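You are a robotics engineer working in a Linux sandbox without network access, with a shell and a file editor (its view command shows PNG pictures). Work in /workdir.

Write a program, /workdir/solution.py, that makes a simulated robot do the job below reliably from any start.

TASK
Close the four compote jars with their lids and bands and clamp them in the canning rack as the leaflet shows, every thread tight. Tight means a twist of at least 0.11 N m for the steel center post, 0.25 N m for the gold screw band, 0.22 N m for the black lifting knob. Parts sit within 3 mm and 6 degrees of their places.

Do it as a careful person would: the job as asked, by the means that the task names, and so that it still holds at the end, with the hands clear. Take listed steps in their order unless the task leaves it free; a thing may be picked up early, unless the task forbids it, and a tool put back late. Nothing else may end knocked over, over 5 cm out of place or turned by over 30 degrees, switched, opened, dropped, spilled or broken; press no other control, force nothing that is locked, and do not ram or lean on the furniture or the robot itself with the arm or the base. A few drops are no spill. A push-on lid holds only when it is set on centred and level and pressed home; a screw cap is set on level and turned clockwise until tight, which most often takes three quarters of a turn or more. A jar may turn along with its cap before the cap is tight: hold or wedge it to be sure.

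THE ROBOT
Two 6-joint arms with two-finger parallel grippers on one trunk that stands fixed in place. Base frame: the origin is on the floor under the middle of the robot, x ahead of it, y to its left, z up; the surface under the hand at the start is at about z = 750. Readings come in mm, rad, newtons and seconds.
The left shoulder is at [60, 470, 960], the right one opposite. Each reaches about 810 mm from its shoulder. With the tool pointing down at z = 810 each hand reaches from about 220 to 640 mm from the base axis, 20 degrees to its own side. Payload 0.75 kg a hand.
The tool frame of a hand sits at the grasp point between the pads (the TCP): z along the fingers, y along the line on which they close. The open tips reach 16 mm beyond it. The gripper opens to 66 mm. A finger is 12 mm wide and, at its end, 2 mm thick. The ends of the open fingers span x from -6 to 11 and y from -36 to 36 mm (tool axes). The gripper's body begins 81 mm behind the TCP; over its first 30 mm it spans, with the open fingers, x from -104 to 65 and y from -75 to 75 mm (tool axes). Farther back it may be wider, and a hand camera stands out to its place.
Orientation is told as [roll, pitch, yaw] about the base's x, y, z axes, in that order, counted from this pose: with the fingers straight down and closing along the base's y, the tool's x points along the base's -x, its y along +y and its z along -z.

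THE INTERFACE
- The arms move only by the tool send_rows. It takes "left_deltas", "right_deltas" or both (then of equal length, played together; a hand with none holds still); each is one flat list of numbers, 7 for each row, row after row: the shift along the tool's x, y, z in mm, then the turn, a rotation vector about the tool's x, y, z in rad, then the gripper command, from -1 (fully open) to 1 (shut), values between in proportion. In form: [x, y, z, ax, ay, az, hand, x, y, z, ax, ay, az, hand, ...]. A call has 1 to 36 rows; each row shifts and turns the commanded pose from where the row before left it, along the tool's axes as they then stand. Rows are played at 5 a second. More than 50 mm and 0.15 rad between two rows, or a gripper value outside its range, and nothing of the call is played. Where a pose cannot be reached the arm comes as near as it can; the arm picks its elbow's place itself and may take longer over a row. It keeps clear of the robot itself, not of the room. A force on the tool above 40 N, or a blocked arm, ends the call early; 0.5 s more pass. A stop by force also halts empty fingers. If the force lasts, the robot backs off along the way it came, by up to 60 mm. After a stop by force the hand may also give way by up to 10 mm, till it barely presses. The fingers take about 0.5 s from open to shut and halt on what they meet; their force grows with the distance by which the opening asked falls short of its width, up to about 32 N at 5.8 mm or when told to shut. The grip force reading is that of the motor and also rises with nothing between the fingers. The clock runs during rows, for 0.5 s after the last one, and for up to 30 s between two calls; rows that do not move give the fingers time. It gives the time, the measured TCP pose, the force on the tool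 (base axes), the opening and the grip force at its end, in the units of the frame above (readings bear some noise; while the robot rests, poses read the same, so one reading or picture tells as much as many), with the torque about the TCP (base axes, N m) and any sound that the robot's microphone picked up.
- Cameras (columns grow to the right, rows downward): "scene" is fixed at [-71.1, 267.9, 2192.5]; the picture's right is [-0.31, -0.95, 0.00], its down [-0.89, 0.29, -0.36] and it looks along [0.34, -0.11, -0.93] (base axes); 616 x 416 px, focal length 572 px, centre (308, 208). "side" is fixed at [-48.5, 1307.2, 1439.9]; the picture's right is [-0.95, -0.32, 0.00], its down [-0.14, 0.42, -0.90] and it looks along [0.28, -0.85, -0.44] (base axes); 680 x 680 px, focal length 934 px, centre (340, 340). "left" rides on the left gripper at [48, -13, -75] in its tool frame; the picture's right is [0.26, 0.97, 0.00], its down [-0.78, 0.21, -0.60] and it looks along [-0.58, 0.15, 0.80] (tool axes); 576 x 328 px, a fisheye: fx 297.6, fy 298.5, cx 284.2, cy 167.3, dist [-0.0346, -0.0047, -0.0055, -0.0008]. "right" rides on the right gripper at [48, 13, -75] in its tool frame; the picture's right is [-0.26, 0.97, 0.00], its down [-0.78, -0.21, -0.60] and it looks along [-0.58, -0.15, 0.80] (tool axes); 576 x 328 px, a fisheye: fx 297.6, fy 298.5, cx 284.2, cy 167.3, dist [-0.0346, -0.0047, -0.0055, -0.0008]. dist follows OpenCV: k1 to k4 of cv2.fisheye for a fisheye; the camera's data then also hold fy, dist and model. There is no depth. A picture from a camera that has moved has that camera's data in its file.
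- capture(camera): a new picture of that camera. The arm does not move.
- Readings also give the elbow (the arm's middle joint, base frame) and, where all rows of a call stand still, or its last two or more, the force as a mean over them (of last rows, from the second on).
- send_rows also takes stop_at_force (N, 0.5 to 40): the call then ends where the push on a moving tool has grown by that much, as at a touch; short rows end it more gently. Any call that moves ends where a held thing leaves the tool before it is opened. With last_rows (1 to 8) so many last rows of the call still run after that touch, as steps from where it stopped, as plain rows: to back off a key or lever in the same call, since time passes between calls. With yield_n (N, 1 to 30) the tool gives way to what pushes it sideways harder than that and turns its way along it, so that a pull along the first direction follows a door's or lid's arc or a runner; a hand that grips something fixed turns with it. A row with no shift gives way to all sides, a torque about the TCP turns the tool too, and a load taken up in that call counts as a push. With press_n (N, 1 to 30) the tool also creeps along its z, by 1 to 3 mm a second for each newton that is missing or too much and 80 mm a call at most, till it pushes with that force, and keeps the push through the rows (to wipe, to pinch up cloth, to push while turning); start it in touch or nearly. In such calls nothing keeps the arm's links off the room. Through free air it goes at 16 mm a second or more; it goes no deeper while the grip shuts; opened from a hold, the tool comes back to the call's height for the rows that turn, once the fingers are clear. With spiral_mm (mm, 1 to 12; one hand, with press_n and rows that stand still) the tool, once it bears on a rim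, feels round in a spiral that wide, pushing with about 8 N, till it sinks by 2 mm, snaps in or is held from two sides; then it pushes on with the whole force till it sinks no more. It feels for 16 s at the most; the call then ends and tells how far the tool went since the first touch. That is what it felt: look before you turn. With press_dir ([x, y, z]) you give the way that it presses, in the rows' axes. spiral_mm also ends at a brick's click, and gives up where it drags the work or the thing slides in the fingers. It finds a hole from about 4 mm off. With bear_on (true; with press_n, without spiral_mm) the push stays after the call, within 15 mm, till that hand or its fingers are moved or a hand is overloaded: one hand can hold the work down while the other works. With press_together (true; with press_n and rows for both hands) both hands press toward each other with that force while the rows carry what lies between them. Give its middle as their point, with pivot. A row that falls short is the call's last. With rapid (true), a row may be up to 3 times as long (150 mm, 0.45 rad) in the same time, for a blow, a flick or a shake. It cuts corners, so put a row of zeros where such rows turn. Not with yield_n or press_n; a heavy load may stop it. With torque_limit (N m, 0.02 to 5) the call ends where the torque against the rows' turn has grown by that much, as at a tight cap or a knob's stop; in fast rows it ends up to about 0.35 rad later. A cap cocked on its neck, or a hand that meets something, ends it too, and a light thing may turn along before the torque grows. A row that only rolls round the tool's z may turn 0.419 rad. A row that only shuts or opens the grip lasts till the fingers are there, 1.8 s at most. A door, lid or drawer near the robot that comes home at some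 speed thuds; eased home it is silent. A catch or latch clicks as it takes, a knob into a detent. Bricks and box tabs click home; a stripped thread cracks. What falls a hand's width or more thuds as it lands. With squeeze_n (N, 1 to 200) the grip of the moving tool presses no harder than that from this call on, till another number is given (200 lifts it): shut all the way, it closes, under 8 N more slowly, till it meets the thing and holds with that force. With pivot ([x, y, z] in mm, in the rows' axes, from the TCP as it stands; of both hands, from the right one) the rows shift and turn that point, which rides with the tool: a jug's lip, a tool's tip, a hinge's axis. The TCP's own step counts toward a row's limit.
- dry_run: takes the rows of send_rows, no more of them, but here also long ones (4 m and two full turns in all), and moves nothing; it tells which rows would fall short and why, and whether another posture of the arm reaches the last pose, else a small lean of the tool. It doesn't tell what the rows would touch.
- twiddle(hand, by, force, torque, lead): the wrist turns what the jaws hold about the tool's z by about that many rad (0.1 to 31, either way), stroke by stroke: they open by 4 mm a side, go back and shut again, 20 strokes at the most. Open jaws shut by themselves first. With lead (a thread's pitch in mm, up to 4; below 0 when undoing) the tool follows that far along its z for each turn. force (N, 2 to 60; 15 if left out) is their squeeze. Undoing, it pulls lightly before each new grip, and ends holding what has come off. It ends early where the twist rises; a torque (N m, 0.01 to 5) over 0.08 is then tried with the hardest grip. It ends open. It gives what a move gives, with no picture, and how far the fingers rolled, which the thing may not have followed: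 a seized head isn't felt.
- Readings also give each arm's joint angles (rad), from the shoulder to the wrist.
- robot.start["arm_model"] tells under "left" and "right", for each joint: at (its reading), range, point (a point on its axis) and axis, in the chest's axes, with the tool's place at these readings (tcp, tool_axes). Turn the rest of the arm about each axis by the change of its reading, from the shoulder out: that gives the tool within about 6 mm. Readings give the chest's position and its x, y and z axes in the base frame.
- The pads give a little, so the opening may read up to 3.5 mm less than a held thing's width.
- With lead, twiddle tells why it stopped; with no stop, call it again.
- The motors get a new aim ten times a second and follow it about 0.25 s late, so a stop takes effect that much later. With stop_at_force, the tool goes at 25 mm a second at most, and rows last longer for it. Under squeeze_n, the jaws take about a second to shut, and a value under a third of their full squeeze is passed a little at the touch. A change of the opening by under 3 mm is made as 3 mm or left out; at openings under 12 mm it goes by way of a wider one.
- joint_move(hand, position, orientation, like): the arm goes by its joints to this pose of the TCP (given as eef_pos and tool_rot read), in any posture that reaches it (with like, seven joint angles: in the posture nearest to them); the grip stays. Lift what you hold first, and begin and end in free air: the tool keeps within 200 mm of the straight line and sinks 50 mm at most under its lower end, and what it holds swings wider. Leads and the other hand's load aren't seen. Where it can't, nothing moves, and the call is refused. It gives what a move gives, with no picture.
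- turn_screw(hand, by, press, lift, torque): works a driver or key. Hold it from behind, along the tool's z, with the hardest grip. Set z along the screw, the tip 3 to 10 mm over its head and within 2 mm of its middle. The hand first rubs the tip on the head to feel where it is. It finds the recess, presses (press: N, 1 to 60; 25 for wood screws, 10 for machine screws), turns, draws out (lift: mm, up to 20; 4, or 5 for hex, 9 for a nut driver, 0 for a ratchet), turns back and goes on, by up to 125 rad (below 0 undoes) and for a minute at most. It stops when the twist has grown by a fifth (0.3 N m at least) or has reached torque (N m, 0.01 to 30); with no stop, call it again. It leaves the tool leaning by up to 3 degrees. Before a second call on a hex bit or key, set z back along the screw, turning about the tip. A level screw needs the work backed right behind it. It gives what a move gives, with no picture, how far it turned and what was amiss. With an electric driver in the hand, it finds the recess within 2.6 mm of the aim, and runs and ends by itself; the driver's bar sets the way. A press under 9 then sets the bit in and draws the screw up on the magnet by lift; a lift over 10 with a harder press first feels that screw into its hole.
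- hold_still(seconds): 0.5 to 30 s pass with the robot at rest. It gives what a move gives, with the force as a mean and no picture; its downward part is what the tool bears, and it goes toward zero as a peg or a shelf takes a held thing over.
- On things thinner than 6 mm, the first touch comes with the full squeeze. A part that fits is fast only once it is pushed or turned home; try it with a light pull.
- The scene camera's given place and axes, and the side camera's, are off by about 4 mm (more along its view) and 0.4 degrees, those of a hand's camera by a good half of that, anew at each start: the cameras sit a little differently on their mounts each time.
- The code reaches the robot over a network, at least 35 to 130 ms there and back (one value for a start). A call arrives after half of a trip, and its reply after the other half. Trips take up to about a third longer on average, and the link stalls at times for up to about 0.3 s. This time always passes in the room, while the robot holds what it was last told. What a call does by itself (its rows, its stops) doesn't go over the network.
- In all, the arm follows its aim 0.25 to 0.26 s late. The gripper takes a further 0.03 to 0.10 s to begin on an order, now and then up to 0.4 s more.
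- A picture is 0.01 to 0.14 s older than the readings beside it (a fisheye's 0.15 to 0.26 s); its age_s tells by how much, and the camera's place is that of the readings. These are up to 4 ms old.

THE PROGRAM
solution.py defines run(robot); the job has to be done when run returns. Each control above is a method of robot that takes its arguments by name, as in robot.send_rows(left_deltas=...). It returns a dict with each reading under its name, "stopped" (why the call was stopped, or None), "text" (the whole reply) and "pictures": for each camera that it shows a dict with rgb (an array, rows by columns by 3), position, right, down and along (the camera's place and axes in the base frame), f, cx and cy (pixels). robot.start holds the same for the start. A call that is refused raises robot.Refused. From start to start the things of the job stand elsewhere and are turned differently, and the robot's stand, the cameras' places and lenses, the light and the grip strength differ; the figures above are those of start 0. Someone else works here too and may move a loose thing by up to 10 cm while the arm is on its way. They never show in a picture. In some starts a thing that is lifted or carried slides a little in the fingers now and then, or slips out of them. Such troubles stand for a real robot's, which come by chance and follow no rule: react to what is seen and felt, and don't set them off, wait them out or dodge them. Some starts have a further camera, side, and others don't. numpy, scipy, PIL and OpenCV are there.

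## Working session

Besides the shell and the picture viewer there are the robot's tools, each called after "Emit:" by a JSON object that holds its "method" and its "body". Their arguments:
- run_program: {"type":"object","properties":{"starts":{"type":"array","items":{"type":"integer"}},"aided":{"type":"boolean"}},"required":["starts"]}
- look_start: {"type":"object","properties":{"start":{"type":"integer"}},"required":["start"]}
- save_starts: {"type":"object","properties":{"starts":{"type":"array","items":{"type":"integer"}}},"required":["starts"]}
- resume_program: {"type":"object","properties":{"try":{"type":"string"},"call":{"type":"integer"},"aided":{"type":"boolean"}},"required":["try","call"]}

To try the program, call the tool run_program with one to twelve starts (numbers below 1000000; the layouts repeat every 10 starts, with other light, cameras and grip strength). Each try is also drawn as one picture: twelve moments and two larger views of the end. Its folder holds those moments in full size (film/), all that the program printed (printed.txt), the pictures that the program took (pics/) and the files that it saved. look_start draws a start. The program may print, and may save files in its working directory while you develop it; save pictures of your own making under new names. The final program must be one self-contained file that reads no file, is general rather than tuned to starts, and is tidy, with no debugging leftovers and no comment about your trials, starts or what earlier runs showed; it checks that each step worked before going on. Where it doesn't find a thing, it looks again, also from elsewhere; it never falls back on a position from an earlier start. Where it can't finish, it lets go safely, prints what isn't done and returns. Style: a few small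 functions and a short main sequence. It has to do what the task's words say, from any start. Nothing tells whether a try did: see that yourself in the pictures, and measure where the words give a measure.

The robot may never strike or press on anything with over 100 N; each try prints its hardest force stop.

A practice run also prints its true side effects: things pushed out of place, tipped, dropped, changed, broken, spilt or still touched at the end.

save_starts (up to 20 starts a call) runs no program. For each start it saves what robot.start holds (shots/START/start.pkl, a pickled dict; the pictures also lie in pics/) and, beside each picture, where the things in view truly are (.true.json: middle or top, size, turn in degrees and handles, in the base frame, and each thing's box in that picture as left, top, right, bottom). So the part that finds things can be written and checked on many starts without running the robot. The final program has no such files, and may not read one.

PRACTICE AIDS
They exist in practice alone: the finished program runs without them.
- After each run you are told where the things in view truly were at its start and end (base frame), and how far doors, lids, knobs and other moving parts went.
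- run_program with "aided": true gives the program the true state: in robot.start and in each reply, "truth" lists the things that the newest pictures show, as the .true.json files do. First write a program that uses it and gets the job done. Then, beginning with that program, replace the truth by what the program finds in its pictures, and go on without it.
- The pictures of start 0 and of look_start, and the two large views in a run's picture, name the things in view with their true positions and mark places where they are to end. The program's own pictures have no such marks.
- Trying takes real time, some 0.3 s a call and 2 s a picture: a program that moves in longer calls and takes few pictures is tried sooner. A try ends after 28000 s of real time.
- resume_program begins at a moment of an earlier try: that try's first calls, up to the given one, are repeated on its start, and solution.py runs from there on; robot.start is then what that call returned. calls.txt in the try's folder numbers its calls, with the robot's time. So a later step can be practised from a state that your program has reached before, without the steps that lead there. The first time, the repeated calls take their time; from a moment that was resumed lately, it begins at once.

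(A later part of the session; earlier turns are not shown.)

```bash
cd /workdir; python3 tmp/build.py tmp/final.py && cp tmp/final.py tmp/final_025.py && cat tmp/final.py | sed -n 1,420p
```

```text
1578 lines; longest 160
"""Close four compote jars with lids and bands and clamp them in the canning rack.

The scene camera tells roughly where the loose parts are. The hand cameras then give their exact poses, by fitting the edges
of simple solid models to the pictures; looks at the rack calibrate both arms. One arm builds, in the leaflet's order, and
the other brings parts within its reach. Every part is looked at on its seat before the next one is fetched.
Lengths are in mm, angles in rad; a pose is a 4 x 4 matrix in the base frame unless another frame is named.
"""
from collections import namedtuple

import cv2
import numpy as np
from scipy.optimize import least_squares
from scipy.spatial.transform import Rotation


# ---- Moving an arm ----

UPPER_ARM = np.array([59.5, 0.0, 300.0])
FOREARM, HAND, REACH = 300.0, 199.8, 597.0
JOINT_LOW = np.array([-2.9, -1.7, 0.42, -2.2, 0.25, -2.85])
JOINT_HIGH = np.array([2.9, 1.15, 2.95, 2.2, 2.12, 2.85])
STIFFNESS = 120e3  # of a joint, N mm/rad
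LEAD = np.radians([[-0.2, -1.6, -0.8, -0.03, -0.1, -0.08], [0.2, 0.0, 0.3, 0.03, 0.1, 0.08]])  # of the aim, on falling and on rising angles
LEAD_RANGE = np.radians([0.6, 1.2, 1.3, 0.7, 0.9, 1.0])
DOWN = np.diag([-1.0, 1.0, -1.0])


def rot(v):
    return cv2.Rodrigues(np.asarray(v, float))[0]


def rotvec(R):
    return Rotation.from_matrix(R).as_rotvec()


def rot_y(a):
    return rot([0, a, 0])


def rot_z(a):
    return rot([0, 0, a])


def pose(p=(0, 0, 0), R=np.eye(3)):
    T = np.eye(4)
    T[:3, :3], T[:3, 3] = R, p
    return T


inv, norm = np.linalg.inv, np.linalg.norm


def wrap(a, period=2*np.pi):
    return (a + period/2) % period - period/2


def unit(v):
    return v/(norm(v, axis=-1, keepdims=True) + 1e-12)


def apply(T, P):
    return np.asarray(P) @ T[:3, :3].T + T[:3, 3]


def nudge(d):
    return pose(d[:3], rot(d[3:]))


def offset(T):
    return np.r_[T[:3, 3], rotvec(T[:3, :3])]


def lift(T, height):
    return pose([0, 0, height]) @ T


def swing(a, b):
    """Rotation vector that takes direction a to direction b."""
    axis = np.cross(a, b)
    return unit(axis)*np.arctan2(norm(axis), np.dot(a, b))


class Arm:
    """One arm, steered joint by joint so that sag and friction can be made up for."""

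    def __init__(self, robot, side):
        self.robot, self.side = robot, side
        chest = np.round(robot.start['chest position'])
        self.shoulder = chest + robot.start['arm_model'][side]['point'][1]
        self.error, self.grip = np.zeros(6), -1.0
        self.reset()
        self.note(robot.start)

    def reset(self):
        """Have the next move start afresh from where the arm is, since the commanded pose drifts over many rows."""
        self.aim, self.lead = None, LEAD.copy()

    def forearm(self, q):
        upper = rot_z(q[0]) @ rot_y(q[1])
        R = upper @ rot_y(q[2])
        return R, self.shoulder + upper @ UPPER_ARM + R[:, 2]*FOREARM

    def forward(self, q):
        R, wrist = self.forearm(q)
        R = R @ rot_z(q[3]) @ rot_y(q[4]) @ rot_z(q[5])
        return pose(wrist + R[:, 2]*HAND, R)

    def jacobian(self, q):
        back = inv(self.forward(q))
        return np.array([offset(back @ self.forward(q + d)) for d in np.eye(6)*1e-4]).T*1e4

    def with_wrist(self, q, R):
        M = self.forearm(q)[0].T @ R
        return np.r_[q[:3], np.arctan2(M[1, 2], M[0, 2]), np.arccos(M[2, 2]), np.arctan2(M[2, 1], -M[2, 0])]

    def inverse(self, T):
        w = T[:3, 3] - T[:3, 2]*HAND - self.shoulder
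        a, crook = norm(UPPER_ARM), np.arctan2(UPPER_ARM[0], UPPER_ARM[2])
        bend = np.arccos(np.clip((w @ w - a*a - FOREARM**2)/(2*a*FOREARM), -1, 1))
        tip = np.arctan2(norm(w[:2]), w[2]) - np.arctan2(FOREARM*np.sin(bend), a + FOREARM*np.cos(bend))
        return self.with_wrist([np.arctan2(w[1], w[0]), tip - crook, bend + crook], T[:3, :3])

    def allows(self, T):
        q = self.inverse(T)
        return bool(np.all(q > JOINT_LOW) and np.all(q < JOINT_HIGH))

    def within_reach(self, T):
        """The pose, leant outward as far as it takes to reach it."""
        d = T[:3, 3] - self.shoulder
        turn = swing(T[:3, 2], d)
        most = np.arccos(np.clip((d @ d + HAND**2 - REACH**2)/(2*HAND*norm(d)), -1, 1))
        return pose(T[:3, 3], rot(unit(turn)*max(norm(turn) - most, 0)) @ T[:3, :3])

    def upright(self, p, spin=0.0):
        """Fingers down at p; with no spin the camera is on the side of the shoulder."""
        d = np.asarray(p) - self.shoulder
        return pose(p, rot_z(np.arctan2(d[1], d[0]) + spin) @ DOWN)

    def note(self, reply):
        get = lambda name: reply[f'{self.side}_{name}']
        self.reply = reply
        q = np.delete(get('joint angles'), 2)*([-1, 1, 1, -1, 1, -1] if self.side == 'left' else 1)
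        told = pose(get('eef_pos'), Rotation.from_euler('xyz', get('tool_rot')).as_matrix() @ DOWN)
        weight = np.array([0.005]*3 + [0.6]*3)
        J = self.jacobian(q)*weight[:, None]
        self.read = q + np.linalg.solve(J.T @ J + np.eye(6), J.T @ (offset(inv(self.forward(q)) @ told)*weight))
        self.gap, self.force, self.moment = get('finger_gap'), np.array(get('force')), np.array(get('moment'))

    @property
    def q(self):
        return self.read + self.error

    @property
    def tool(self):
        return self.forward(self.q)

    @property
    def lever(self):
        return norm((self.tool[:3, 3] - self.shoulder)[:2])

    def play(self, aims, rest=1, **options):
        """Send joint aims as rows; False if the robot stopped on the way."""
        if self.aim is None:
            self.aim, T = self.read, self.forward(self.read)
            self.note(self.robot.joint_move(hand=self.side, position=T[:3, 3].tolist(), like=self.reply[self.side + '_joint angles'],
                                            orientation=Rotation.from_matrix(T[:3, :3] @ DOWN).as_euler('xyz').tolist()))
        rows = []
        for aim in aims:
            D = offset(inv(self.forward(self.aim)) @ self.forward(aim))
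            rolls_only = np.array_equal(aim[:5], self.aim[:5])
            n = int(1 + max(norm(D[:3])/42, 0 if rolls_only else norm(D[3:])/0.13, np.abs(aim - self.aim).max()/0.3))
            poses = [self.forward(q) for q in np.linspace(self.aim, aim, n + 1)]
            rows += [[*offset(inv(A) @ B), self.grip] for A, B in zip(poses, poses[1:])]
            self.aim = aim
        rows += [[0.0]*6 + [self.grip]]*rest
        for i in range(0, len(rows), 36):
            self.note(self.robot.send_rows(**{self.side + '_deltas': np.ravel(rows[i:i + 36]).tolist()}, **options))
            if self.reply['stopped'] or 'leant on' in self.reply['text']:
                self.aim = None
                return False
        return True

    def follow(self, path, free=True, **options):
        """Go through joint targets, each joint led by its friction; in free air that lead is learnt."""
        aim = self.read if self.aim is None else self.aim
        aims, last, way, joints = [], self.q, np.full(6, -1), np.arange(6)
        for q in path:
            moves = np.abs(q - last) > 6e-4
            way, last = np.where(moves, q > last, way), np.where(moves, q, last)
            aim = np.where(moves, q - self.error + self.lead[way, joints], aim)
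            aims.append(aim)
        return self.play(aims, **options) and (not free or self.learn(way))

    def learn(self, way):
        """Note how far the joints that went that way trail their aims; False if something holds the arm back."""
        joints = np.arange(6)
        behind = offset(inv(self.forward(self.read)) @ self.forward(self.aim - (self.aim - self.read).clip(*LEAD)))
        if norm(behind[:3]) > 24 or norm(behind[3:]) > 0.075:
            self.reset()
            return False
        usual = np.where(way < 0, LEAD.mean(0), LEAD[way, joints])
        extra = self.aim - self.read - usual
        extra += (extra - extra.clip(-LEAD_RANGE, LEAD_RANGE))[2]*np.array([0, 0.5, -1, 0, 0.5, 0])  # near full stretch the elbow is ill-defined
        change = (usual + extra.clip(-LEAD_RANGE, LEAD_RANGE) - self.lead[way, joints])*(way >= 0)
        self.lead[way[:3], joints[:3]] += change[:3]
        self.lead[:, 3:] += 0.6*change[3:]
        return True

    def line(self, A, B, step=30):
        """Poses from A to B, straight but for the swing about the shoulder."""
        def split(T):
            d = T[:3, 3] - self.shoulder
            azimuth = np.arctan2(d[1], d[0])
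            R = rot_z(-azimuth) @ T[:3, :3] @ DOWN
            lean = swing([0, 0, 1], R[:, 2])
            return np.array([azimuth, norm(d[:2]), d[2], lean[0], lean[1], rotvec(rot(-lean) @ R)[2]])
        a, b = split(A), split(B)
        n = int(1 + max(norm(B[:3, 3] - A[:3, 3])/step, norm(b[3:] - a[3:])/0.11))
        return [self.within_reach(pose(self.shoulder + rot_z(c[0]) @ [c[1], 0, c[2]],
                                       rot_z(c[0]) @ rot([c[3], c[4], 0]) @ rot_z(c[5]) @ DOWN))
                for c in np.linspace(a, b, n + 1)[1:]]

    def go(self, *stops, step=30, **options):
        """Pass through the stops, pausing at each so that no corner is cut."""
        return self.trace([T for A, B in zip((self.tool, *stops), stops) for T in self.line(A, B, step) + [B]][:-1], **options)

    def trace(self, poses, **options):
        return self.follow([self.inverse(self.within_reach(T)).clip(JOINT_LOW, JOINT_HIGH) for T in poses], **options)

    def solve(self, T, depth, slack):
        """Joint angles that put the point at depth along the tool where it is at T, the wrist making up for small errors of waist and elbow."""
        now, T = self.q, self.within_reach(T)
        q, point = self.inverse(T), apply(T, [0, 0, depth])
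        if abs(q[2] - now[2])*FOREARM*np.sin(now[2]/2 - 0.1) < slack:
            q[1:3] += np.array([0.495, -1])*(q[2] - now[2])
        if abs(q[0] - now[0]) < 0.003:
            q[0] = now[0]
        for _ in range(3):
            q = self.with_wrist(q, rot(swing(T[:3, 2], point - self.forearm(q)[1])) @ T[:3, :3])
            q[1] += (apply(self.forward(q), [0, 0, depth]) - point)[2]/self.lever
        return q.clip(JOINT_LOW - 0.05, JOINT_HIGH + 0.05)

    def step(self, T, depth=12.0):
        """A short move that may meet resistance."""
        self.follow(np.linspace(self.q, self.solve(T, depth, 3.5), 3)[1:], free=False)

    def sink(self, height):
        """Lower the hand with the shoulder alone, which keeps it best in line."""
        self.follow([self.q + [0, k*height/self.lever, 0, 0, 0, 0] for k in (0.5, 1)], free=False)

    def settle(self, T, depth=12.0, within=0.7, short=(-1.3, 1.3)):
        """Line the point at depth along the tool up with where it is at T, so far short of it that sinking would get it there."""
        T = self.within_reach(T)
        for _ in range(12):
            now, q = self.q, self.solve(T, depth, 2.2)
            ahead = inv(T) @ self.forward([now[0], q[1], *now[2:]])
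            high_enough = short[0] < (q[1] - now[1])*self.lever < short[1]
            if high_enough and norm(apply(ahead, [0, 0, depth])[:2]) < within and norm(offset(ahead)[3:]) < 0.028:
                return True
            q[1] = now[1] if high_enough else q[1] - np.mean(short)/self.lever
            move = (q - now)*(np.abs(q - now) > [0, 0, 0, within/330, within/330, 0.014])
            run_up = -np.sign(move)*(np.abs(move) < 0.008)*[0, 0, 0, 0.008, 0.008, 0]  # the wrist sticks on shorter moves
            n = int(1 + norm(self.forward(q)[:3, 3] - self.tool[:3, 3])/6)
            path = [now + run_up]*2*bool(run_up.any()) + list(np.linspace(now + run_up, now + move, n + 1)[1:])
            if not self.follow(path) or norm(self.force) > 22:
                break
        return False

    def press(self, newtons):
        """Lean along the tool's z with at least that force."""
        aim = (self.read if self.aim is None else self.aim).copy()
        aim[1:3] = (self.read + self.lead[1] + self.jacobian(self.read)[2]*newtons/STIFFNESS)[1:3]
        self.play([aim])

    def relax(self):
        """Take the load off all joints, so that the arm stays put when the fingers open."""
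        self.play([self.read + self.lead.mean(0)*[0, 1, 1, 0, 1, 0]], rest=0)

    def roll(self, angles, **options):
        aim = self.read if self.aim is None else self.aim
        self.play([aim + [0, 0, 0, 0, 0, a] for a in angles], rest=0, **options)
        return -self.moment @ self.forward(self.read)[:3, 2]

    def twist(self, end, torque):
        """Roll clockwise, to that joint angle at most; True once the held thing has come to a stop or has long resisted with over that torque."""
        felt, firm, hard = self.roll(np.arange(0.1, end - 0.1 - self.q[5], 0.1), torque_limit=0.13), 0, 0
        for _ in range(45):
            if self.q[5] > end - (0.03 if felt > 0.13 else 0.3):
                break
            felt = self.roll([0.2 if felt < 0.1 and self.reply['stopped'] is None else 0.05])
            firm, hard = firm + (felt > torque + 0.04), (hard + 1)*(felt > torque + 0.17)
            if firm > 12 or hard > 1 or felt > torque + 0.3:
                return True
        return False

    def open(self, gap=66.0):
        self.grip = float(np.clip(1 - gap/33, -1, 1))
        self.play([], rest=2)

    def shut(self):
        self.grip = 1.0
        self.play([], rest=3)


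# ---- Fitting models to pictures ----

def slopes(rgb):
    tone = cv2.GaussianBlur(np.sqrt(rgb + np.float32(8))*20, (0, 0), 0.8)
    return [cv2.Sobel(tone, cv2.CV_32F, *d, scale=1/8) for d in ((1, 0), (0, 1))]


def edge_maps(slope):
    """Edge strength, from 0 to 1, across each of eight directions."""
    xx, xy, yy = ((slope[i]*slope[j]).sum(2) for i, j in ((0, 0), (0, 1), (1, 1)))
    across = [np.sqrt(np.abs(np.cos(a)**2*xx + np.sin(2*a)*xy + np.sin(a)**2*yy)) for a in np.arange(8)*np.pi/8]
    return [cv2.GaussianBlur((np.maximum(e - across[k - 4], 0)/(e + 8)).astype(np.float32), (0, 0), 0.8) for k, e in enumerate(across)]


def colours(rgb):
    """Red over green, green over blue and brightness, all as logarithms."""
    L = np.log(rgb + np.float32(12))
    return np.stack([L[..., 0] - L[..., 1], L[..., 1] - L[..., 2], L.mean(-1)], -1)


class View:
    def __init__(self, picture):
        self.rgb = picture['rgb']
        axes = np.array([picture['right'], picture['down'], picture['along']]).T
        self.T = pose(picture['position'], Rotation.from_matrix(axes).as_matrix())
        self.focal = np.array([picture['f'], picture.get('fy', picture['f'])])
        self.dist = picture.get('dist')
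        self.centre = np.array([picture['cx'], picture['cy']]) - (0.5 if self.dist is None else 0)
        self.size = np.array(self.rgb.shape[1::-1])
        self.free = np.zeros(self.rgb.shape[:2], np.uint8)
        self.free[3:-3, 3:-3] = 1
        if self.dist is not None:
            v, u = np.indices(self.free.shape)
            self.free[np.hypot(u - self.centre[0], v - self.centre[1]) > 0.985*self.focal[0]] = 0
        self.slope = slopes(self.rgb)
        self.widened = {}

    def pixels(self, X):
        if self.dist is None:
            return X[..., :2]/X[..., 2:]*self.focal + self.centre
        r = np.hypot(X[..., 0], X[..., 1]) + 1e-9
        angle = np.minimum(np.arctan2(r, X[..., 2]), 1.5)
        bent = angle*np.polyval([*self.dist[::-1], 1], angle**2)
        return X[..., :2]*(bent/r)[..., None]*self.focal + self.centre

    def sample(self, image, uv, blend=cv2.INTER_LINEAR):
        flat = np.asarray(uv, np.float32).reshape(-1, 2)
        n = len(flat)
        flat = np.concatenate([flat, np.zeros((-n % 512 + 512, 2), np.float32)]).reshape(-1, 512, 2)
        out = cv2.remap(image, flat, None, blend)
        return out.reshape((-1,) + image.shape[2:])[:n].reshape(np.shape(uv)[:-1] + image.shape[2:])

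    def sees(self, uv):
        return self.sample(self.free, uv, cv2.INTER_NEAREST) > 0

    def edges_within(self, slack):
        """For each direction, how much it speaks for an edge that one lies within slack pixels; with a margin of 200 pixels."""
        if slack not in self.widened:
            box = np.ones((2*slack + 1,)*2, np.uint8)
            self.widened[slack] = [np.pad((cv2.dilate(m*self.free, box) - 0.16 - 0.035*slack)*self.free, 200) for m in edge_maps(self.slope)]
        return self.widened[slack]

    def cover(self, P):
        """Leave out the part of the picture that these points (base frame) span."""
        X = apply(inv(self.T), P)
        if X[:, 2].min() > 10:
            cv2.fillConvexPoly(self.free, cv2.convexHull(np.round(self.pixels(X)).astype(np.int32)), 0)

    def ignore(self, group, T):
        """Leave out the edges of a group that stands at T."""
        P, D = edges(group, inv(self.T) @ T)
        ends = [np.round(self.pixels(apply(inv(self.T) @ T, P + along*D))).astype(np.int32) for along in (-3, 3)]
        cv2.polylines(self.free, np.stack(ends, 1), False, 0, 4)

    def trace(self, X, D):
        """Pixels and picture normals of edge points X with directions D (camera frame)."""
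        uv = self.pixels(X)
        return uv, unit(self.pixels(X + 0.05*D) - uv)[:, ::-1]*[1, -1]

    def match(self, uv, normal, span):
        """Offset along each normal to the likeliest edge, and that edge's strength."""
        steps = np.arange(-span - 0.5, span + 0.51, 0.5)
        tangent = normal[:, ::-1]*[1, -1]
        at = uv[:, None, None] + normal[:, None, None]*steps[:, None, None] + tangent[:, None, None]*np.array([-1., 0, 1])[:, None]
        gx, gy = (self.sample(g, at).mean(2) for g in self.slope)
        power = norm(gx*normal[:, None, :1] + gy*normal[:, None, 1:], axis=2)
        cross = norm(gx*tangent[:, None, :1] + gy*tangent[:, None, 1:], axis=2)
        a, b, c = power[:, :-2], power[:, 1:-1], power[:, 2:]
        worth = ((b >= a) & (b > c) & (b > 2*cross[:, 1:-1]))*b/(b + 8)
        i = (worth*np.exp(-0.7*(steps[1:-1]/span)**2)).argmax(1)
        k = np.arange(len(uv))
        a, b, c = a[k, i], b[k, i], c[k, i]
        return steps[1:-1][i] + 0.25*np.clip((a - c)/np.minimum(a - 2*b + c, -1e-6), -1, 1), worth[k, i]


Solid = namedtuple('Solid', 'profile sides at turn notch', defaults=(0, (0, 0), 0, 0))
LOBE = [-0.13, 0.13, 0.29, 0.495]


def outline(solid, r):
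    """Corners of a round, flat-sided or lobed solid's section, their neighbours and the normals of the sides between."""
    n = solid.sides or 6*int(np.clip(r/2.2, 2, 16))
    a, radius = (np.arange(n) + 0.5)*2*np.pi/n, r/np.cos(np.pi/n)
    if solid.notch:
        a, radius = np.ravel(a[:, None] - np.pi/n + LOBE), r - np.tile([0, 0, 1, 1], n)*solid.notch
    A = np.c_[radius*np.cos(a + solid.turn), radius*np.sin(a + solid.turn), 0*a]
    B = np.roll(A, -1, 0)
    return A, B, unit(B - A)[:, [1, 0, 2]]*[1, -1, 0]


def solid_edges(solid, eye):
    """Points and directions of the rims, corners and outlines of a solid that face the eye."""
    r, z = np.array(solid.profile, float).T
    dr, dz, base = np.diff(r), np.diff(z), np.array([*solid.at, 0.0])
    P, D = [], []
    for k in range(len(r) - 1):
```

```bash
cd /workdir; sleep 2; sed -n 421,860p tmp/final.py
```

```text
        if r[k] == 0:
            continue
        A, B, out = outline(solid, r[k])
        faces = lambda j: ((eye - base - A - [0, 0, z[k]])*(out*dz[j] - [0, 0, dr[j]])).sum(1) > 0
        if k:
            convex = dr[k - 1]*dz[k] - dz[k - 1]*dr[k] > 0
            keep, n = faces(k - 1) | faces(k) if convex else faces(k - 1) & faces(k), int(r[k]/2.2) if solid.sides == 6 else 1
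            for t in (np.arange(n) + 0.5)/n:
                P.append((A + t*(B - A))[keep] + [0, 0, z[k]])
                D.append(unit(B - A)[keep])
        if dz[k] > 5:
            shown, before = faces(k), np.roll(faces(k), 1)
            corners = A[(shown | before) & (norm(A, axis=1) > r[k] - 0.1) if solid.sides else shown != before]
            for h in np.arange(z[k] + 1.5, z[k + 1] - 1, 3):
                P.append(corners + [0, 0, h])
                D.append(0*corners + [0, 0, 1])
    return np.concatenate(P) + base, np.concatenate(D)


def hidden(shape, P, eye, margin=-0.5):
    """Which points P a shape hides from the eye (all in the shape's frame)."""
    out = np.zeros(len(P), bool)
    d = eye - P
    rise = np.where(np.abs(d[:, 2]) < 1e-6, 1e-6, d[:, 2])
    for solid in shape:
        for (r0, z0), (r1, z1) in zip(solid.profile, solid.profile[1:]):
            if z1 > z0:
                ends = np.sort([(z0 - min(margin, 0)/5 - P[:, 2])/rise, (z1 + min(margin, 0)/5 - P[:, 2])/rise], axis=0).clip(0, 1)
                flat = P[:, :2] - solid.at
                t = np.clip(-(flat*d[:, :2]).sum(1)/((d[:, :2]**2).sum(1) + 1e-9), *ends)
                near = flat + t[:, None]*d[:, :2]
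                if solid.sides == 6:
                    a = solid.turn + np.arange(3)*np.pi/3
                    size = np.abs(near @ [np.cos(a), np.sin(a)]).max(1)
                else:
                    size = norm(near, axis=1)
                out |= (ends[1] > ends[0]) & (size < min(r0, r1) + margin - (solid.notch if margin < 0 else 0))
    return out


def edges(group, T, screens=()):
    """Visible edges of a group of (shape, pose) that stands at T in the camera's frame; screens hide them."""
    eye = inv(T)[:3, 3]
    P, D = [], []
    for shape, S in group:
        for solid in shape:
            p, d = solid_edges(solid, apply(inv(S), eye))
            P.append(apply(S, p))
            D.append(d @ S[:3, :3].T)
    P, D = np.concatenate(P), np.concatenate(D)
    keep = np.ones(len(P), bool)
    for shape, S, margin in [(*g, -0.5) for g in group] + [(shape, inv(T) @ S, 2.0) for shape, S in screens]:
        keep &= ~hidden(shape, apply(inv(S), P), apply(inv(S), eye), margin)
    return P[keep], D[keep]


Fit = namedtuple('Fit', 'T share count total spread')


def refine(views, model, W, sigma, spans=(6, 5, 4, 3, 3, 2, 2, 1.5)):
    """Move pose W till the edges of model(view, W) lie on those of the pictures, which may be shifted a little against each other."""
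    prior, shifts = W, np.zeros((len(views), 2))
    stiff = 1/np.r_[sigma, [2 if len(views) > 1 else 1e-3]*shifts.size]**2
    for span in spans:
        rows = []
        for view, shift, slot in zip(views, shifts, np.eye(len(views))):
            T, (P, D) = inv(view.T) @ W, model(view, W)
            uv, normal = view.trace(apply(T, P), D @ T[:3, :3].T)
            keep = view.sees(uv + shift)
            P, uv, normal = P[keep], uv[keep], normal[keep]
            G = np.stack([((view.pixels(apply(T, P) + 0.01*axis) - uv)*normal).sum(1)*100 for axis in T[:3, :3].T], 1)
            rows.append((np.c_[G, np.cross(P, G), np.kron(slot, normal)], *view.match(uv + shift, normal, span)))
        J, miss, worth = map(np.concatenate, zip(*rows))
        if len(J) < 8:
            return Fit(W, 0.0, 0, 0, np.asarray(sigma, float))
        step = np.zeros(len(stiff))
        for _ in range(4):
            left = miss - J @ step
            weight = worth/(1 + (left/(0.3*span))**2)**2*2
            H = J.T @ (J*weight[:, None]) + np.diag(stiff)
            step = np.linalg.solve(H, J.T @ (weight*miss) - stiff*np.r_[offset(inv(prior) @ W), shifts.ravel()])
        W, shifts = W @ nudge(step[:6]), shifts + step[6:].reshape(-1, 2)
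    good = (np.abs(left) < 0.7) & (worth > 0.2)
    return Fit(W, good.mean(), int(good.sum()), len(good), np.sqrt(np.diag(inv(H)))[:6])


def slide(views, model, W, reach, slack):
    """Shift pose W level, by up to reach, to where the model's edges lie within slack pixels of most edges; gives a score and the pose."""
    line = np.linspace(-reach, reach, 2*int(min(reach/(0.3 + 0.3*slack), 45)) + 1)
    shifts = np.stack(np.meshgrid(line, line, [0.0]), -1).reshape(-1, 3)
    score, stride = np.zeros(len(shifts)), 1 + slack//2
    for view in views:
        T, (P, D) = inv(view.T) @ W, model(view, W)
        uv, normal = view.trace(apply(T, P), D @ T[:3, :3].T)
        keep = ((uv > -80) & (uv < view.size + 80)).all(1)
        if keep.any():
            middle = apply(T, P[keep].mean(0))
            moves = view.pixels(middle + shifts @ view.T[:3, :3]) - view.pixels(middle)
            n, maps = min(int(np.abs(moves).max()) + 2, 118), view.edges_within(slack)
            bins = np.round(np.arctan2(normal[keep, 1], normal[keep, 0])*8/np.pi).astype(int) % 8
            total = sum(maps[b][v - n:v + n + 1:stride, u - n:u + n + 1:stride] for (u, v), b in zip(np.round(uv[keep] + 200).astype(int), bins))
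            score += view.sample(total, (moves + n)/stride)
    return score.max(), pose(shifts[score.argmax()]) @ W


def search(views, group, guesses, sigma, reach=0, screens=(), par=0.45):
    """Fit a group to the pictures from guesses at its pose, trying places within reach of each and, if it may be turned far, poses in between."""
    model = lambda view, W: edges(group, inv(view.T) @ W, [(shape, inv(view.T) @ S) for shape, S in screens])
    best = lambda starts, n: [W for _, W in sorted(starts, key=lambda start: -start[0])[:n]]
    if reach and max(sigma[3:5]) > 0.05:
        middle, dice = pose([0, 0, np.mean(group[0][0][0].profile, 0)[1]]), np.random.default_rng(0)
        starts = [slide(views, model, W, reach, 3) for W in guesses]
        for n, scale, slack in ((20, 0.5, 3), (14, 0.3, 2), (10, 0.15, 1)):
            starts = [max((slide(views, model, W @ middle @ nudge(dice.normal(0, sigma)*scale*(k > 0)) @ inv(middle), 6, slack) for k in range(9)),
                          key=lambda start: start[0]) for W in best(starts, n)]
        guesses = best(starts, 6)
    elif reach:
        guesses = best([slide(views, model, W, reach, int(len(views) > 1)) for W in guesses], 4)
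    return max((refine(views, model, W, sigma) for W in guesses), key=lambda fit: fit.count - par*fit.total)


# ---- The parts ----

def finger_edges(gap):
    ends = [((-1.43, 0, 16.2), (-19.04, 4.63, -35), 22), ((0.5, 0.04, 16.2), (6.2, 0.04, 16.2), 6),
            ((8.34, 1.69, 16.2), (14.07, 11.27, -10), 16)]
    P = np.concatenate([np.linspace(a, b, n + 1)[1:] for a, b, n in ends]) + [0, gap/2, 0]
    D = np.concatenate([np.tile(unit(np.subtract(b, a)), (n, 1)) for a, b, n in ends])
    return np.r_[P, P*[1, -1, 1]], np.r_[D, D*[1, -1, 1]]


FINGER = np.array([(-1.5, 0, 16.2), (8.4, 0, 16.2), (8.4, 1.8, 16.2), (17, 16, -21), (24, 26, -36), (24, 26, -60),
                   (-27.6, 30, -60), (-27.6, 6.9, -60)])


def mask_fingers(view, mount, gap):
    for side in (1, -1):
        P = (FINGER + [0, gap/2, 0])*[1, side, 1]
        outline = view.pixels(apply(inv(mount), np.linspace(P, np.roll(P, -1, 0), 9, axis=1).reshape(-1, 3)))
        cv2.fillPoly(view.free, [np.round(outline).astype(np.int32)], 0)
    view.free = cv2.erode(view.free, np.ones((7, 7), np.uint8))


def camera_mount(view, given, gap):
    """The hand camera's pose on the tool, corrected by where it sees the fingers."""
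    model, view.T = lambda view, T: finger_edges(gap), np.eye(4)
    T = max((slide([view], model, pose([0, 0, dz]) @ inv(given), 6, 0) for dz in range(-4, 5, 2)), key=lambda start: start[0])[1]
    return inv(refine([view], model, T, [2.2]*3 + [0.004]*3, (6, 4, 3, 2, 1.5)).T)


TABLE, BOARD = 750.0, 762.0
DECK, POCKET = 18.3, 53.2


def around(radius, turn=0.0):
    return [(radius*np.cos(a), radius*np.sin(a)) for a in turn + np.arange(4)*np.pi/2]


def underside(radius, z):
    """A ring that shows only from below."""
    return Solid([(0, z), (radius, z), (radius + 0.1, z - 0.001)])


# Of each kind of part: how many there are, radii and tops of cylinders that enclose it, its width in the fingers, how wide they
# open for it and how far down they reach, the turn after which it looks the same, the share of its edges that show, and its shape.
Kind = namedtuple('Kind', 'name count bulk width opening tips period clear shape')
Kind.radius, Kind.height = property(lambda kind: kind.bulk[0][0]), property(lambda kind: kind.bulk[-1][1])
KINDS = {kind.name: kind for kind in (
    Kind('rack', 1, [(85, DECK), (3, DECK + 9)], 6, 26, DECK + 3, np.pi/2, 0.7,
         [Solid([(85, 1), (85, DECK), (0, DECK)]), Solid([(2.9, DECK), (2.9, DECK + 9), (0, DECK + 9)])]
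         + [Solid([(29, DECK), (27.3, DECK), (27.3, DECK - 2)], 6, at, k*np.pi/2) for k, at in enumerate(around(POCKET))]),
    Kind('plate', 1, [(78, 3), (13, 15)], 26, 44, 5.5, np.pi/2, 0.75,
         [Solid([(78, 0), (78, 3), (0, 3)]), Solid([(0, 3), (13, 3), (13, 15), (3.1, 15), (3.1, 10)])]
         + [Solid([(12, 3), (10.75, 3), (10.75, 0)], 0, at) for at in around(53.3, np.pi/4)]),
    Kind('band', 4, [(27, 20.3)], 54, 66, 6, 0, 0.82, [Solid([(23.8, 5), (23.8, 0), (27, 0), (27, 20.3), (16.7, 20.3), (16.7, 18)])]),
    Kind('lid', 4, [(22, 14)], 44, 60, 6.5, 0, 0.78,
         [Solid([(22.1, 7.9), (22.15, 8.4), (22.15, 13.2), (0, 14.2)]), underside(22.15, 6), underside(17.6, 2)]),
    Kind('collar', 1, [(11, 12.5)], 22, 40, 3, 0, 0.75, [Solid([(0, 0.2), (11, 0.2), (11, 12.4), (3.45, 12.4), (3.45, 5)])]),
    Kind('knob', 1, [(17, 25)], 34, 52, 9, np.pi/4, 0.55,
         [Solid([(0, 10.3), (17, 10.3), (17, 21.7), (14.3, 25), (0, 25)], 8, (0, 0), np.pi/8, 1.9), Solid([(3.5, 4), (3.5, 0), (11, 0), (11, 10.3)])]),
    Kind('jar', 4, [(29, 50), (22, 62)], 50, 66, 29, np.pi/3, 0.6,
         [Solid([(0, 5), (25, 5), (25, 45.6), (0, 52)], 6), Solid([(17.7, 46), (17.7, 55), (0, 55)])]),
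    Kind('post', 1, [(10.5, 60), (3, 96)], 18, 38, 34, np.pi/3, 0.55,
         [Solid([(0, 1), (9, 1), (9, 59.4), (0, 60.5)], 6), Solid([(3, 60), (3, 95.5), (0, 96.3)])]))}

JAR_NECK = [[Solid([(25, 45.6), (22, 48.6), (0, 48.7)], 6)]] + [[Solid([(r, 49), (r, z), (0, z)])] for r, z in ((17.7, 55), (20.7, 62))]


def hull(kind):
    """Points all over a part's surface."""
    rings = [outline(solid, r)[0] + [*solid.at, z] for solid in kind.shape for r, z in solid.profile if r]
    return np.concatenate(rings + [[[0, 0, 0]], np.c_[around(kind.bulk[-1][0]), [kind.height]*4]])


HULLS = {name: hull(kind) for name, kind in KINDS.items()}


def resting(kind, R, place):
    """Pose of a part that is turned by R and rests with its middle over a place."""
    return pose([*(place[:2] - R[:2, 2]*kind.height/2), place[2] - (HULLS[kind.name] @ R[2]).min()], R)


class Thing:
    """A part and the pose of its foot; if that is only a guess, how likely it is and the places on which it may rest."""

    def __init__(self, kind, T, score=1.0, places=None):
        self.kind, self.T, self.score = kind, T, score
        self.places = places or [np.r_[self.centre[:2], z] for z in (TABLE, BOARD)]

    @property
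    def centre(self):
        return apply(self.T, [0, 0, self.kind.height/2])

    @property
    def tilt(self):
        return np.arccos(np.clip(self.T[2, 2], -1, 1))

    @property
    def points(self):
        return apply(self.T, HULLS[self.kind.name])

    @property
    def top(self):
        return self.points[:, 2].max()

    @property
    def radius(self):
        return norm((self.points - self.centre)[:, :2], axis=1).max()

    def apart(self, P):
        """How far the points stay from it and, if it stands upright, from what is under it."""
        X = apply(inv(self.T), P)
        r, under = norm(X[:, :2], axis=1), -X[:, 2] - 999*(self.tilt < 0.12)
        return min(np.max([r - radius, X[:, 2] - top, under], 0).min() for radius, top in self.kind.bulk)


# ---- The scene from above ----

class Plan:
    """The scene camera's picture, laid flat just above the board, and where each kind of thing may lie in it."""
    CELL, HEIGHT = 2.0, 775.0

    def __init__(self, view, shift):
        self.eye, self.shift = view.T[:3, 3], shift
        self.xy = np.stack(np.meshgrid(np.arange(150, 820, self.CELL), np.arange(-760, 800, self.CELL), indexing='ij'), -1)
        uv = view.pixels(apply(inv(view.T), np.dstack([self.xy, np.full(self.xy.shape[:2], self.HEIGHT)])))
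        rgb = view.sample(view.rgb, uv)
        self.edge_maps, self.colour = edge_maps(slopes(rgb)), colours(rgb)
        middle = self.colour[(np.abs(self.xy - [470, 50]) < [130, 300]).all(2)]
        self.red, self.yellow, self.bright = np.moveaxis(self.colour - np.median(middle[middle[:, 0] > np.percentile(middle[:, 0], 40)], 0), 2, 0)
        self.brown = (np.abs(self.red) < 0.075) & (np.abs(self.yellow) < 0.07)
        _, labels, stats, _ = cv2.connectedComponentsWithStats(cv2.morphologyEx(np.uint8(self.brown), cv2.MORPH_OPEN, np.ones((7, 7))))
        board = self.xy[labels == 1 + stats[1:, cv2.CC_STAT_AREA].argmax()]
        self.board = cv2.boxPoints(cv2.minAreaRect(np.float32(self.at_height(board, BOARD))))

    def at_height(self, xy, z):
        return self.eye[:2] + (xy - self.eye[:2])*(z - self.eye[2])/(self.HEIGHT - self.eye[2])

    def kernel(self, radius):
        n = int(radius/self.CELL) + 3
        v, u = np.mgrid[-n:n + 1, -n:n + 1]*self.CELL
        return np.hypot(u, v), np.round(np.arctan2(v, u)*8/np.pi) % 8

    def ring(self, image, inner, outer):
        """Mean of the image between two radii about each place."""
        r, _ = self.kernel(outer)
        k = np.float32((r >= inner) & (r <= outer))
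        return cv2.filter2D(np.float32(image), -1, k/k.sum())

    def rim(self, radius):
        """How well a circle about each place follows edges."""
        r, bins = self.kernel(radius)
        k = np.float32(np.maximum(1 - np.abs(r - radius)/self.CELL, 0))
        return sum(cv2.filter2D(m, -1, k*(bins == b)) for b, m in enumerate(self.edge_maps))/k.sum()

    def likelihood(self, name):
        ramp = lambda image, a, b: np.clip((image - a)/(b - a), 0, 1)
        grey = ramp(self.red, -0.08, -0.14)
        if name in ('rack', 'plate'):
            radius = 85 if name == 'rack' else 78
            return self.rim(radius)*self.ring(grey, 0, radius - 4)
        if name == 'lid':
            return self.rim(21)*self.ring(ramp(self.red, -0.22, -0.28), 0, 17)
        if name == 'band':
            hollow = ramp(self.ring(self.bright, 18, 24) - self.ring(self.bright, 0, 10), -0.1, 0.2)
            return (self.rim(26) + self.rim(16.5))/2*hollow*ramp(self.ring(self.yellow, 18, 26), -0.1, 0.05)
        if name == 'jar':
            filled = np.max([ramp(self.yellow, 0.05, 0.15), ramp(self.red - self.yellow, 0, 0.1)*(self.yellow < -0.1),
                             ramp(self.bright, 0.15, 0.35)], 0)
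            return self.rim(27)*self.ring(~self.brown, 0, 26)**2*ramp(self.ring(filled, 0, 24), -0.1, 0.5)
        if name == 'knob':
            return self.rim(16)*self.ring(grey*ramp(self.bright, 0.05, -0.2), 0, 13)
        if name == 'collar':
            return self.ring(ramp(self.red, 0.1, 0.35)*ramp(self.yellow, -0.22, -0.12), 0, 11)*(1 - self.ring(self.red > 0.15, 17, 23))*0.6
        return self.ring(grey, 0, 9)*self.ring(self.brown, 22, 30)**2*0.6

    def find(self, name, count, taken):
        """The likeliest things of a kind, best first, away from those that are taken."""
        kind = KINDS[name]
        xy = self.at_height(self.xy, BOARD + kind.height*0.7)
        score = self.likelihood(name)*((xy > self.board.min(0) - [45, 110]) & (xy < self.board.max(0) + [65, 110])).all(2)
        found, new = [], taken
        for _ in range(count):
            for thing in new:
                for z in (BOARD, thing.top):
                    seen = self.eye[:2] + (thing.centre[:2] - self.shift - self.eye[:2])*(self.HEIGHT - self.eye[2])/(z - self.eye[2])
                    cell = np.round((seen - self.xy[0, 0])/self.CELL).astype(int)
                    cv2.circle(score, cell[::-1].tolist(), int((thing.kind.radius + 0.5*kind.radius)/self.CELL), 0, -1)
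            best = np.unravel_index(score.argmax(), score.shape)
            new = [Thing(kind, pose([*(xy[best] + self.shift), BOARD]), score[best])]
            found += new
        return found

    def changes(self, before, lost, floors):
        """Guesses at a lost thing where the picture differs from an earlier one, the likeliest first; floors gives heights to rest on."""
        kind, change = lost.kind, cv2.GaussianBlur(self.colour - before.colour, (0, 0), 1.2)
        change = norm(change - np.median(change, (0, 1)), axis=2)
        score = self.ring(np.clip(change/0.15 - 0.5, 0, 1)*(1 - 0.7*self.brown), 0, min(kind.radius, 40))
        score *= np.exp(-norm(self.at_height(self.xy, BOARD + 30) - lost.centre[:2], axis=2)/250)
        found = []
        for _ in range(4):
            best = np.unravel_index(score.argmax(), score.shape)
            seen = lambda z: self.at_height(self.xy[best], z + min(kind.height/2, kind.radius)) + self.shift
            places = [np.r_[seen(z), z] for z in floors(seen(BOARD + 30))]
            found.append(Thing(kind, pose(places[len(places)//2]), score[best], places))
            cv2.circle(score, (int(best[1]), int(best[0])), int((kind.radius + 25)/self.CELL), 0, -1)
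        return found


# ---- Finding, taking and putting down ----

class Trouble(Exception):
    """A step did not work out."""


def alone(kind):
    return [(kind.shape, np.eye(4))]


def level(T, z):
    """The pose, set level at height z."""
    return pose([*T[:2, 3], z], rot(swing(T[:3, 2], [0, 0, 1])) @ T[:3, :3])


def yaw(T):
    return np.arctan2(T[1, 0], T[0, 0])


def hand_points(gap):
    """Points on the fingers, on the underside of the gripper and its camera, and round the wrist."""
    up = np.array([0, 6, 12, 18, 24, 30, 37, 42, 47, 52, 60])
    front, back = np.interp(up, [0, 37, 52], [8.4, 17, 23]), np.interp(up, [0, 37, 52], [2, 16, 25])
    finger = [np.c_[x, side*(gap/2 + y), 16.2 - up] for side in (1, -1) for x, y in (
        (-1.5 - 0.34*up, 0.1*up), (-1.5 - 0.25*up, 0.85*back), (1 - 0.1*up, back), (0.55*front, back), (front, back))]
    x, y = np.mgrid[-104:70:14, -75:76:15].reshape(2, -1)
    body = np.c_[x, y, np.where(x > 35, -66, -81)][(np.abs(x) < 40) | (np.abs(y) < 35)]
    a, z = np.mgrid[0:6.2:0.42, -240:-100:18].reshape(2, -1)
    return np.concatenate(finger + [body, np.c_[48*np.cos(a), 48*np.sin(a), z]])


def clearance(T, gap, things, floor):
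    """How far the hand at T stays from the things, the robot's trunk, the board and the floor under the fingertips."""
    local = hand_points(gap)
    P = apply(T, local)
    apart = [t.apart(P) for t in things if norm(t.centre[:2] - T[:2, 3]) < 320]
    return min(apart + [np.maximum(P[:, 0] - 205, P[:, 0] + P[:, 2] - 1015).min(), 3*(P[:, 2] - np.where(local[:, 2] > -10, floor, BOARD)).min()])


def turns(kind, tilts):
    """Ways in which a part may be turned, for each of the tilts."""
    for tilt in tilts:
        ways = round(np.sin(tilt)*(24 if kind.height > 50 else 12))
        spins = np.arange(0, kind.period + 0.01, 0.2 if not ways or kind.name == 'plate' else 0.6)
        for a in np.linspace(0, 2*np.pi, ways or 1, endpoint=False):
            yield from (rot_z(a) @ rot_y(tilt) @ rot_z(spin) for spin in spins)


def screens_of(things, thing):
    """Those of the things that are known well and stand near enough to hide some of the thing."""
    return [(t.kind.shape, t.T) for t in things if t.score == 1 and norm((t.centre - thing.centre)[:2]) < t.radius + thing.radius + 50]


def neck_shows(views, T):
    """How well the pictures bear out a jar's neck, which alone tells its two ends apart."""
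    score = 0
    for view in views:
        for shape in JAR_NECK:
            S = inv(view.T) @ T
            P, D = edges([(shape, np.eye(4))], S)
            uv, normal = view.trace(apply(S, P), D @ S[:3, :3].T)
            keep = view.sees(uv) & ~hidden(KINDS['jar'].shape[:1], P, inv(S)[:3, 3])
            score += np.sum(view.match(uv, normal, 1.5)[1] - 0.17, where=keep)
    return score


def right_end_up(views, kind, T):
    """The pose, turned over if a jar's neck is at the other end or a collar, whose ends are alike, counts as upside down."""
    over = T @ pose([0, 0, 50.6 if kind.name == 'jar' else kind.height], rot_y(np.pi))
    if kind.name == 'jar':
        return max(T, over, key=lambda W: neck_shows(views, W))
    return over if kind.name == 'collar' and T[2, 2] < 0 else T


def find(views, thing, things, reach):
    """Where the thing lies near where it is thought to be; None if the pictures leave a doubt. It takes two to tell a tilt."""
    kind, screens, par = thing.kind, screens_of(things, thing), 0.72*thing.kind.clear
    flat, free = [6, 6, 4, 0.012, 0.012, 0.2], [6, 6, 4, 0.25, 0.25, 0.2]
    ways = [([0], flat), ([0.2, 0.45, 0.7], [6, 6, 4, 0.2, 0.2, 0.2]), ([1, 1.3, 1.6, 1.9], free), ([2.2, 2.55, 2.85], free), ([np.pi], flat)]
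    ways = ways[:{'plate': 2, 'post': 3, 'collar': 3}.get(kind.name, 5)] + [([np.pi/2], [3, 6, 6, 0.13, 0.02, 0.03])]*(kind.height > 50)
    best, most = None, 5 if len(views) < 3 else 3
    for tilts, sigma in ways if len(views) > 1 else ways[:1]:
        guesses = [resting(kind, R, place) for R in turns(kind, tilts) for place in thing.places]
        fit = search(views, alone(kind), guesses, sigma, reach, screens, par)
        merit, clear = (fit.count - par*fit.total)/len(views), fit.share > 0.92*kind.clear
        if merit > most and (clear or len(views) > 1):
            best, most = Thing(kind, right_end_up(views, kind, fit.T)), merit if tilts[0] else 1.3*merit + 3
            if clear and not tilts[0]:
                break
    return best


class Hand(Arm):
    """An arm with its camera and what it holds."""

    def __init__(self, robot, side):
        super().__init__(robot, side)
        view = View(robot.start['pictures'][side])
        self.mount = camera_mount(view, inv(self.tool) @ view.T, self.gap)
        self.held, self.width, self.lost, self.view, self.parked, self.tried = None, 0, None, None, False, []

    def look(self):
        """Take a picture, once the arm has come to rest."""
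        self.note(self.robot.hold_still(seconds=0.5))
        self.check_hold()
        view = View(self.robot.capture(camera=self.side)['pictures'][self.side])
        view.T = self.tool @ self.mount
        mask_fingers(view, self.mount, self.gap)
        self.view = view
        return view
```

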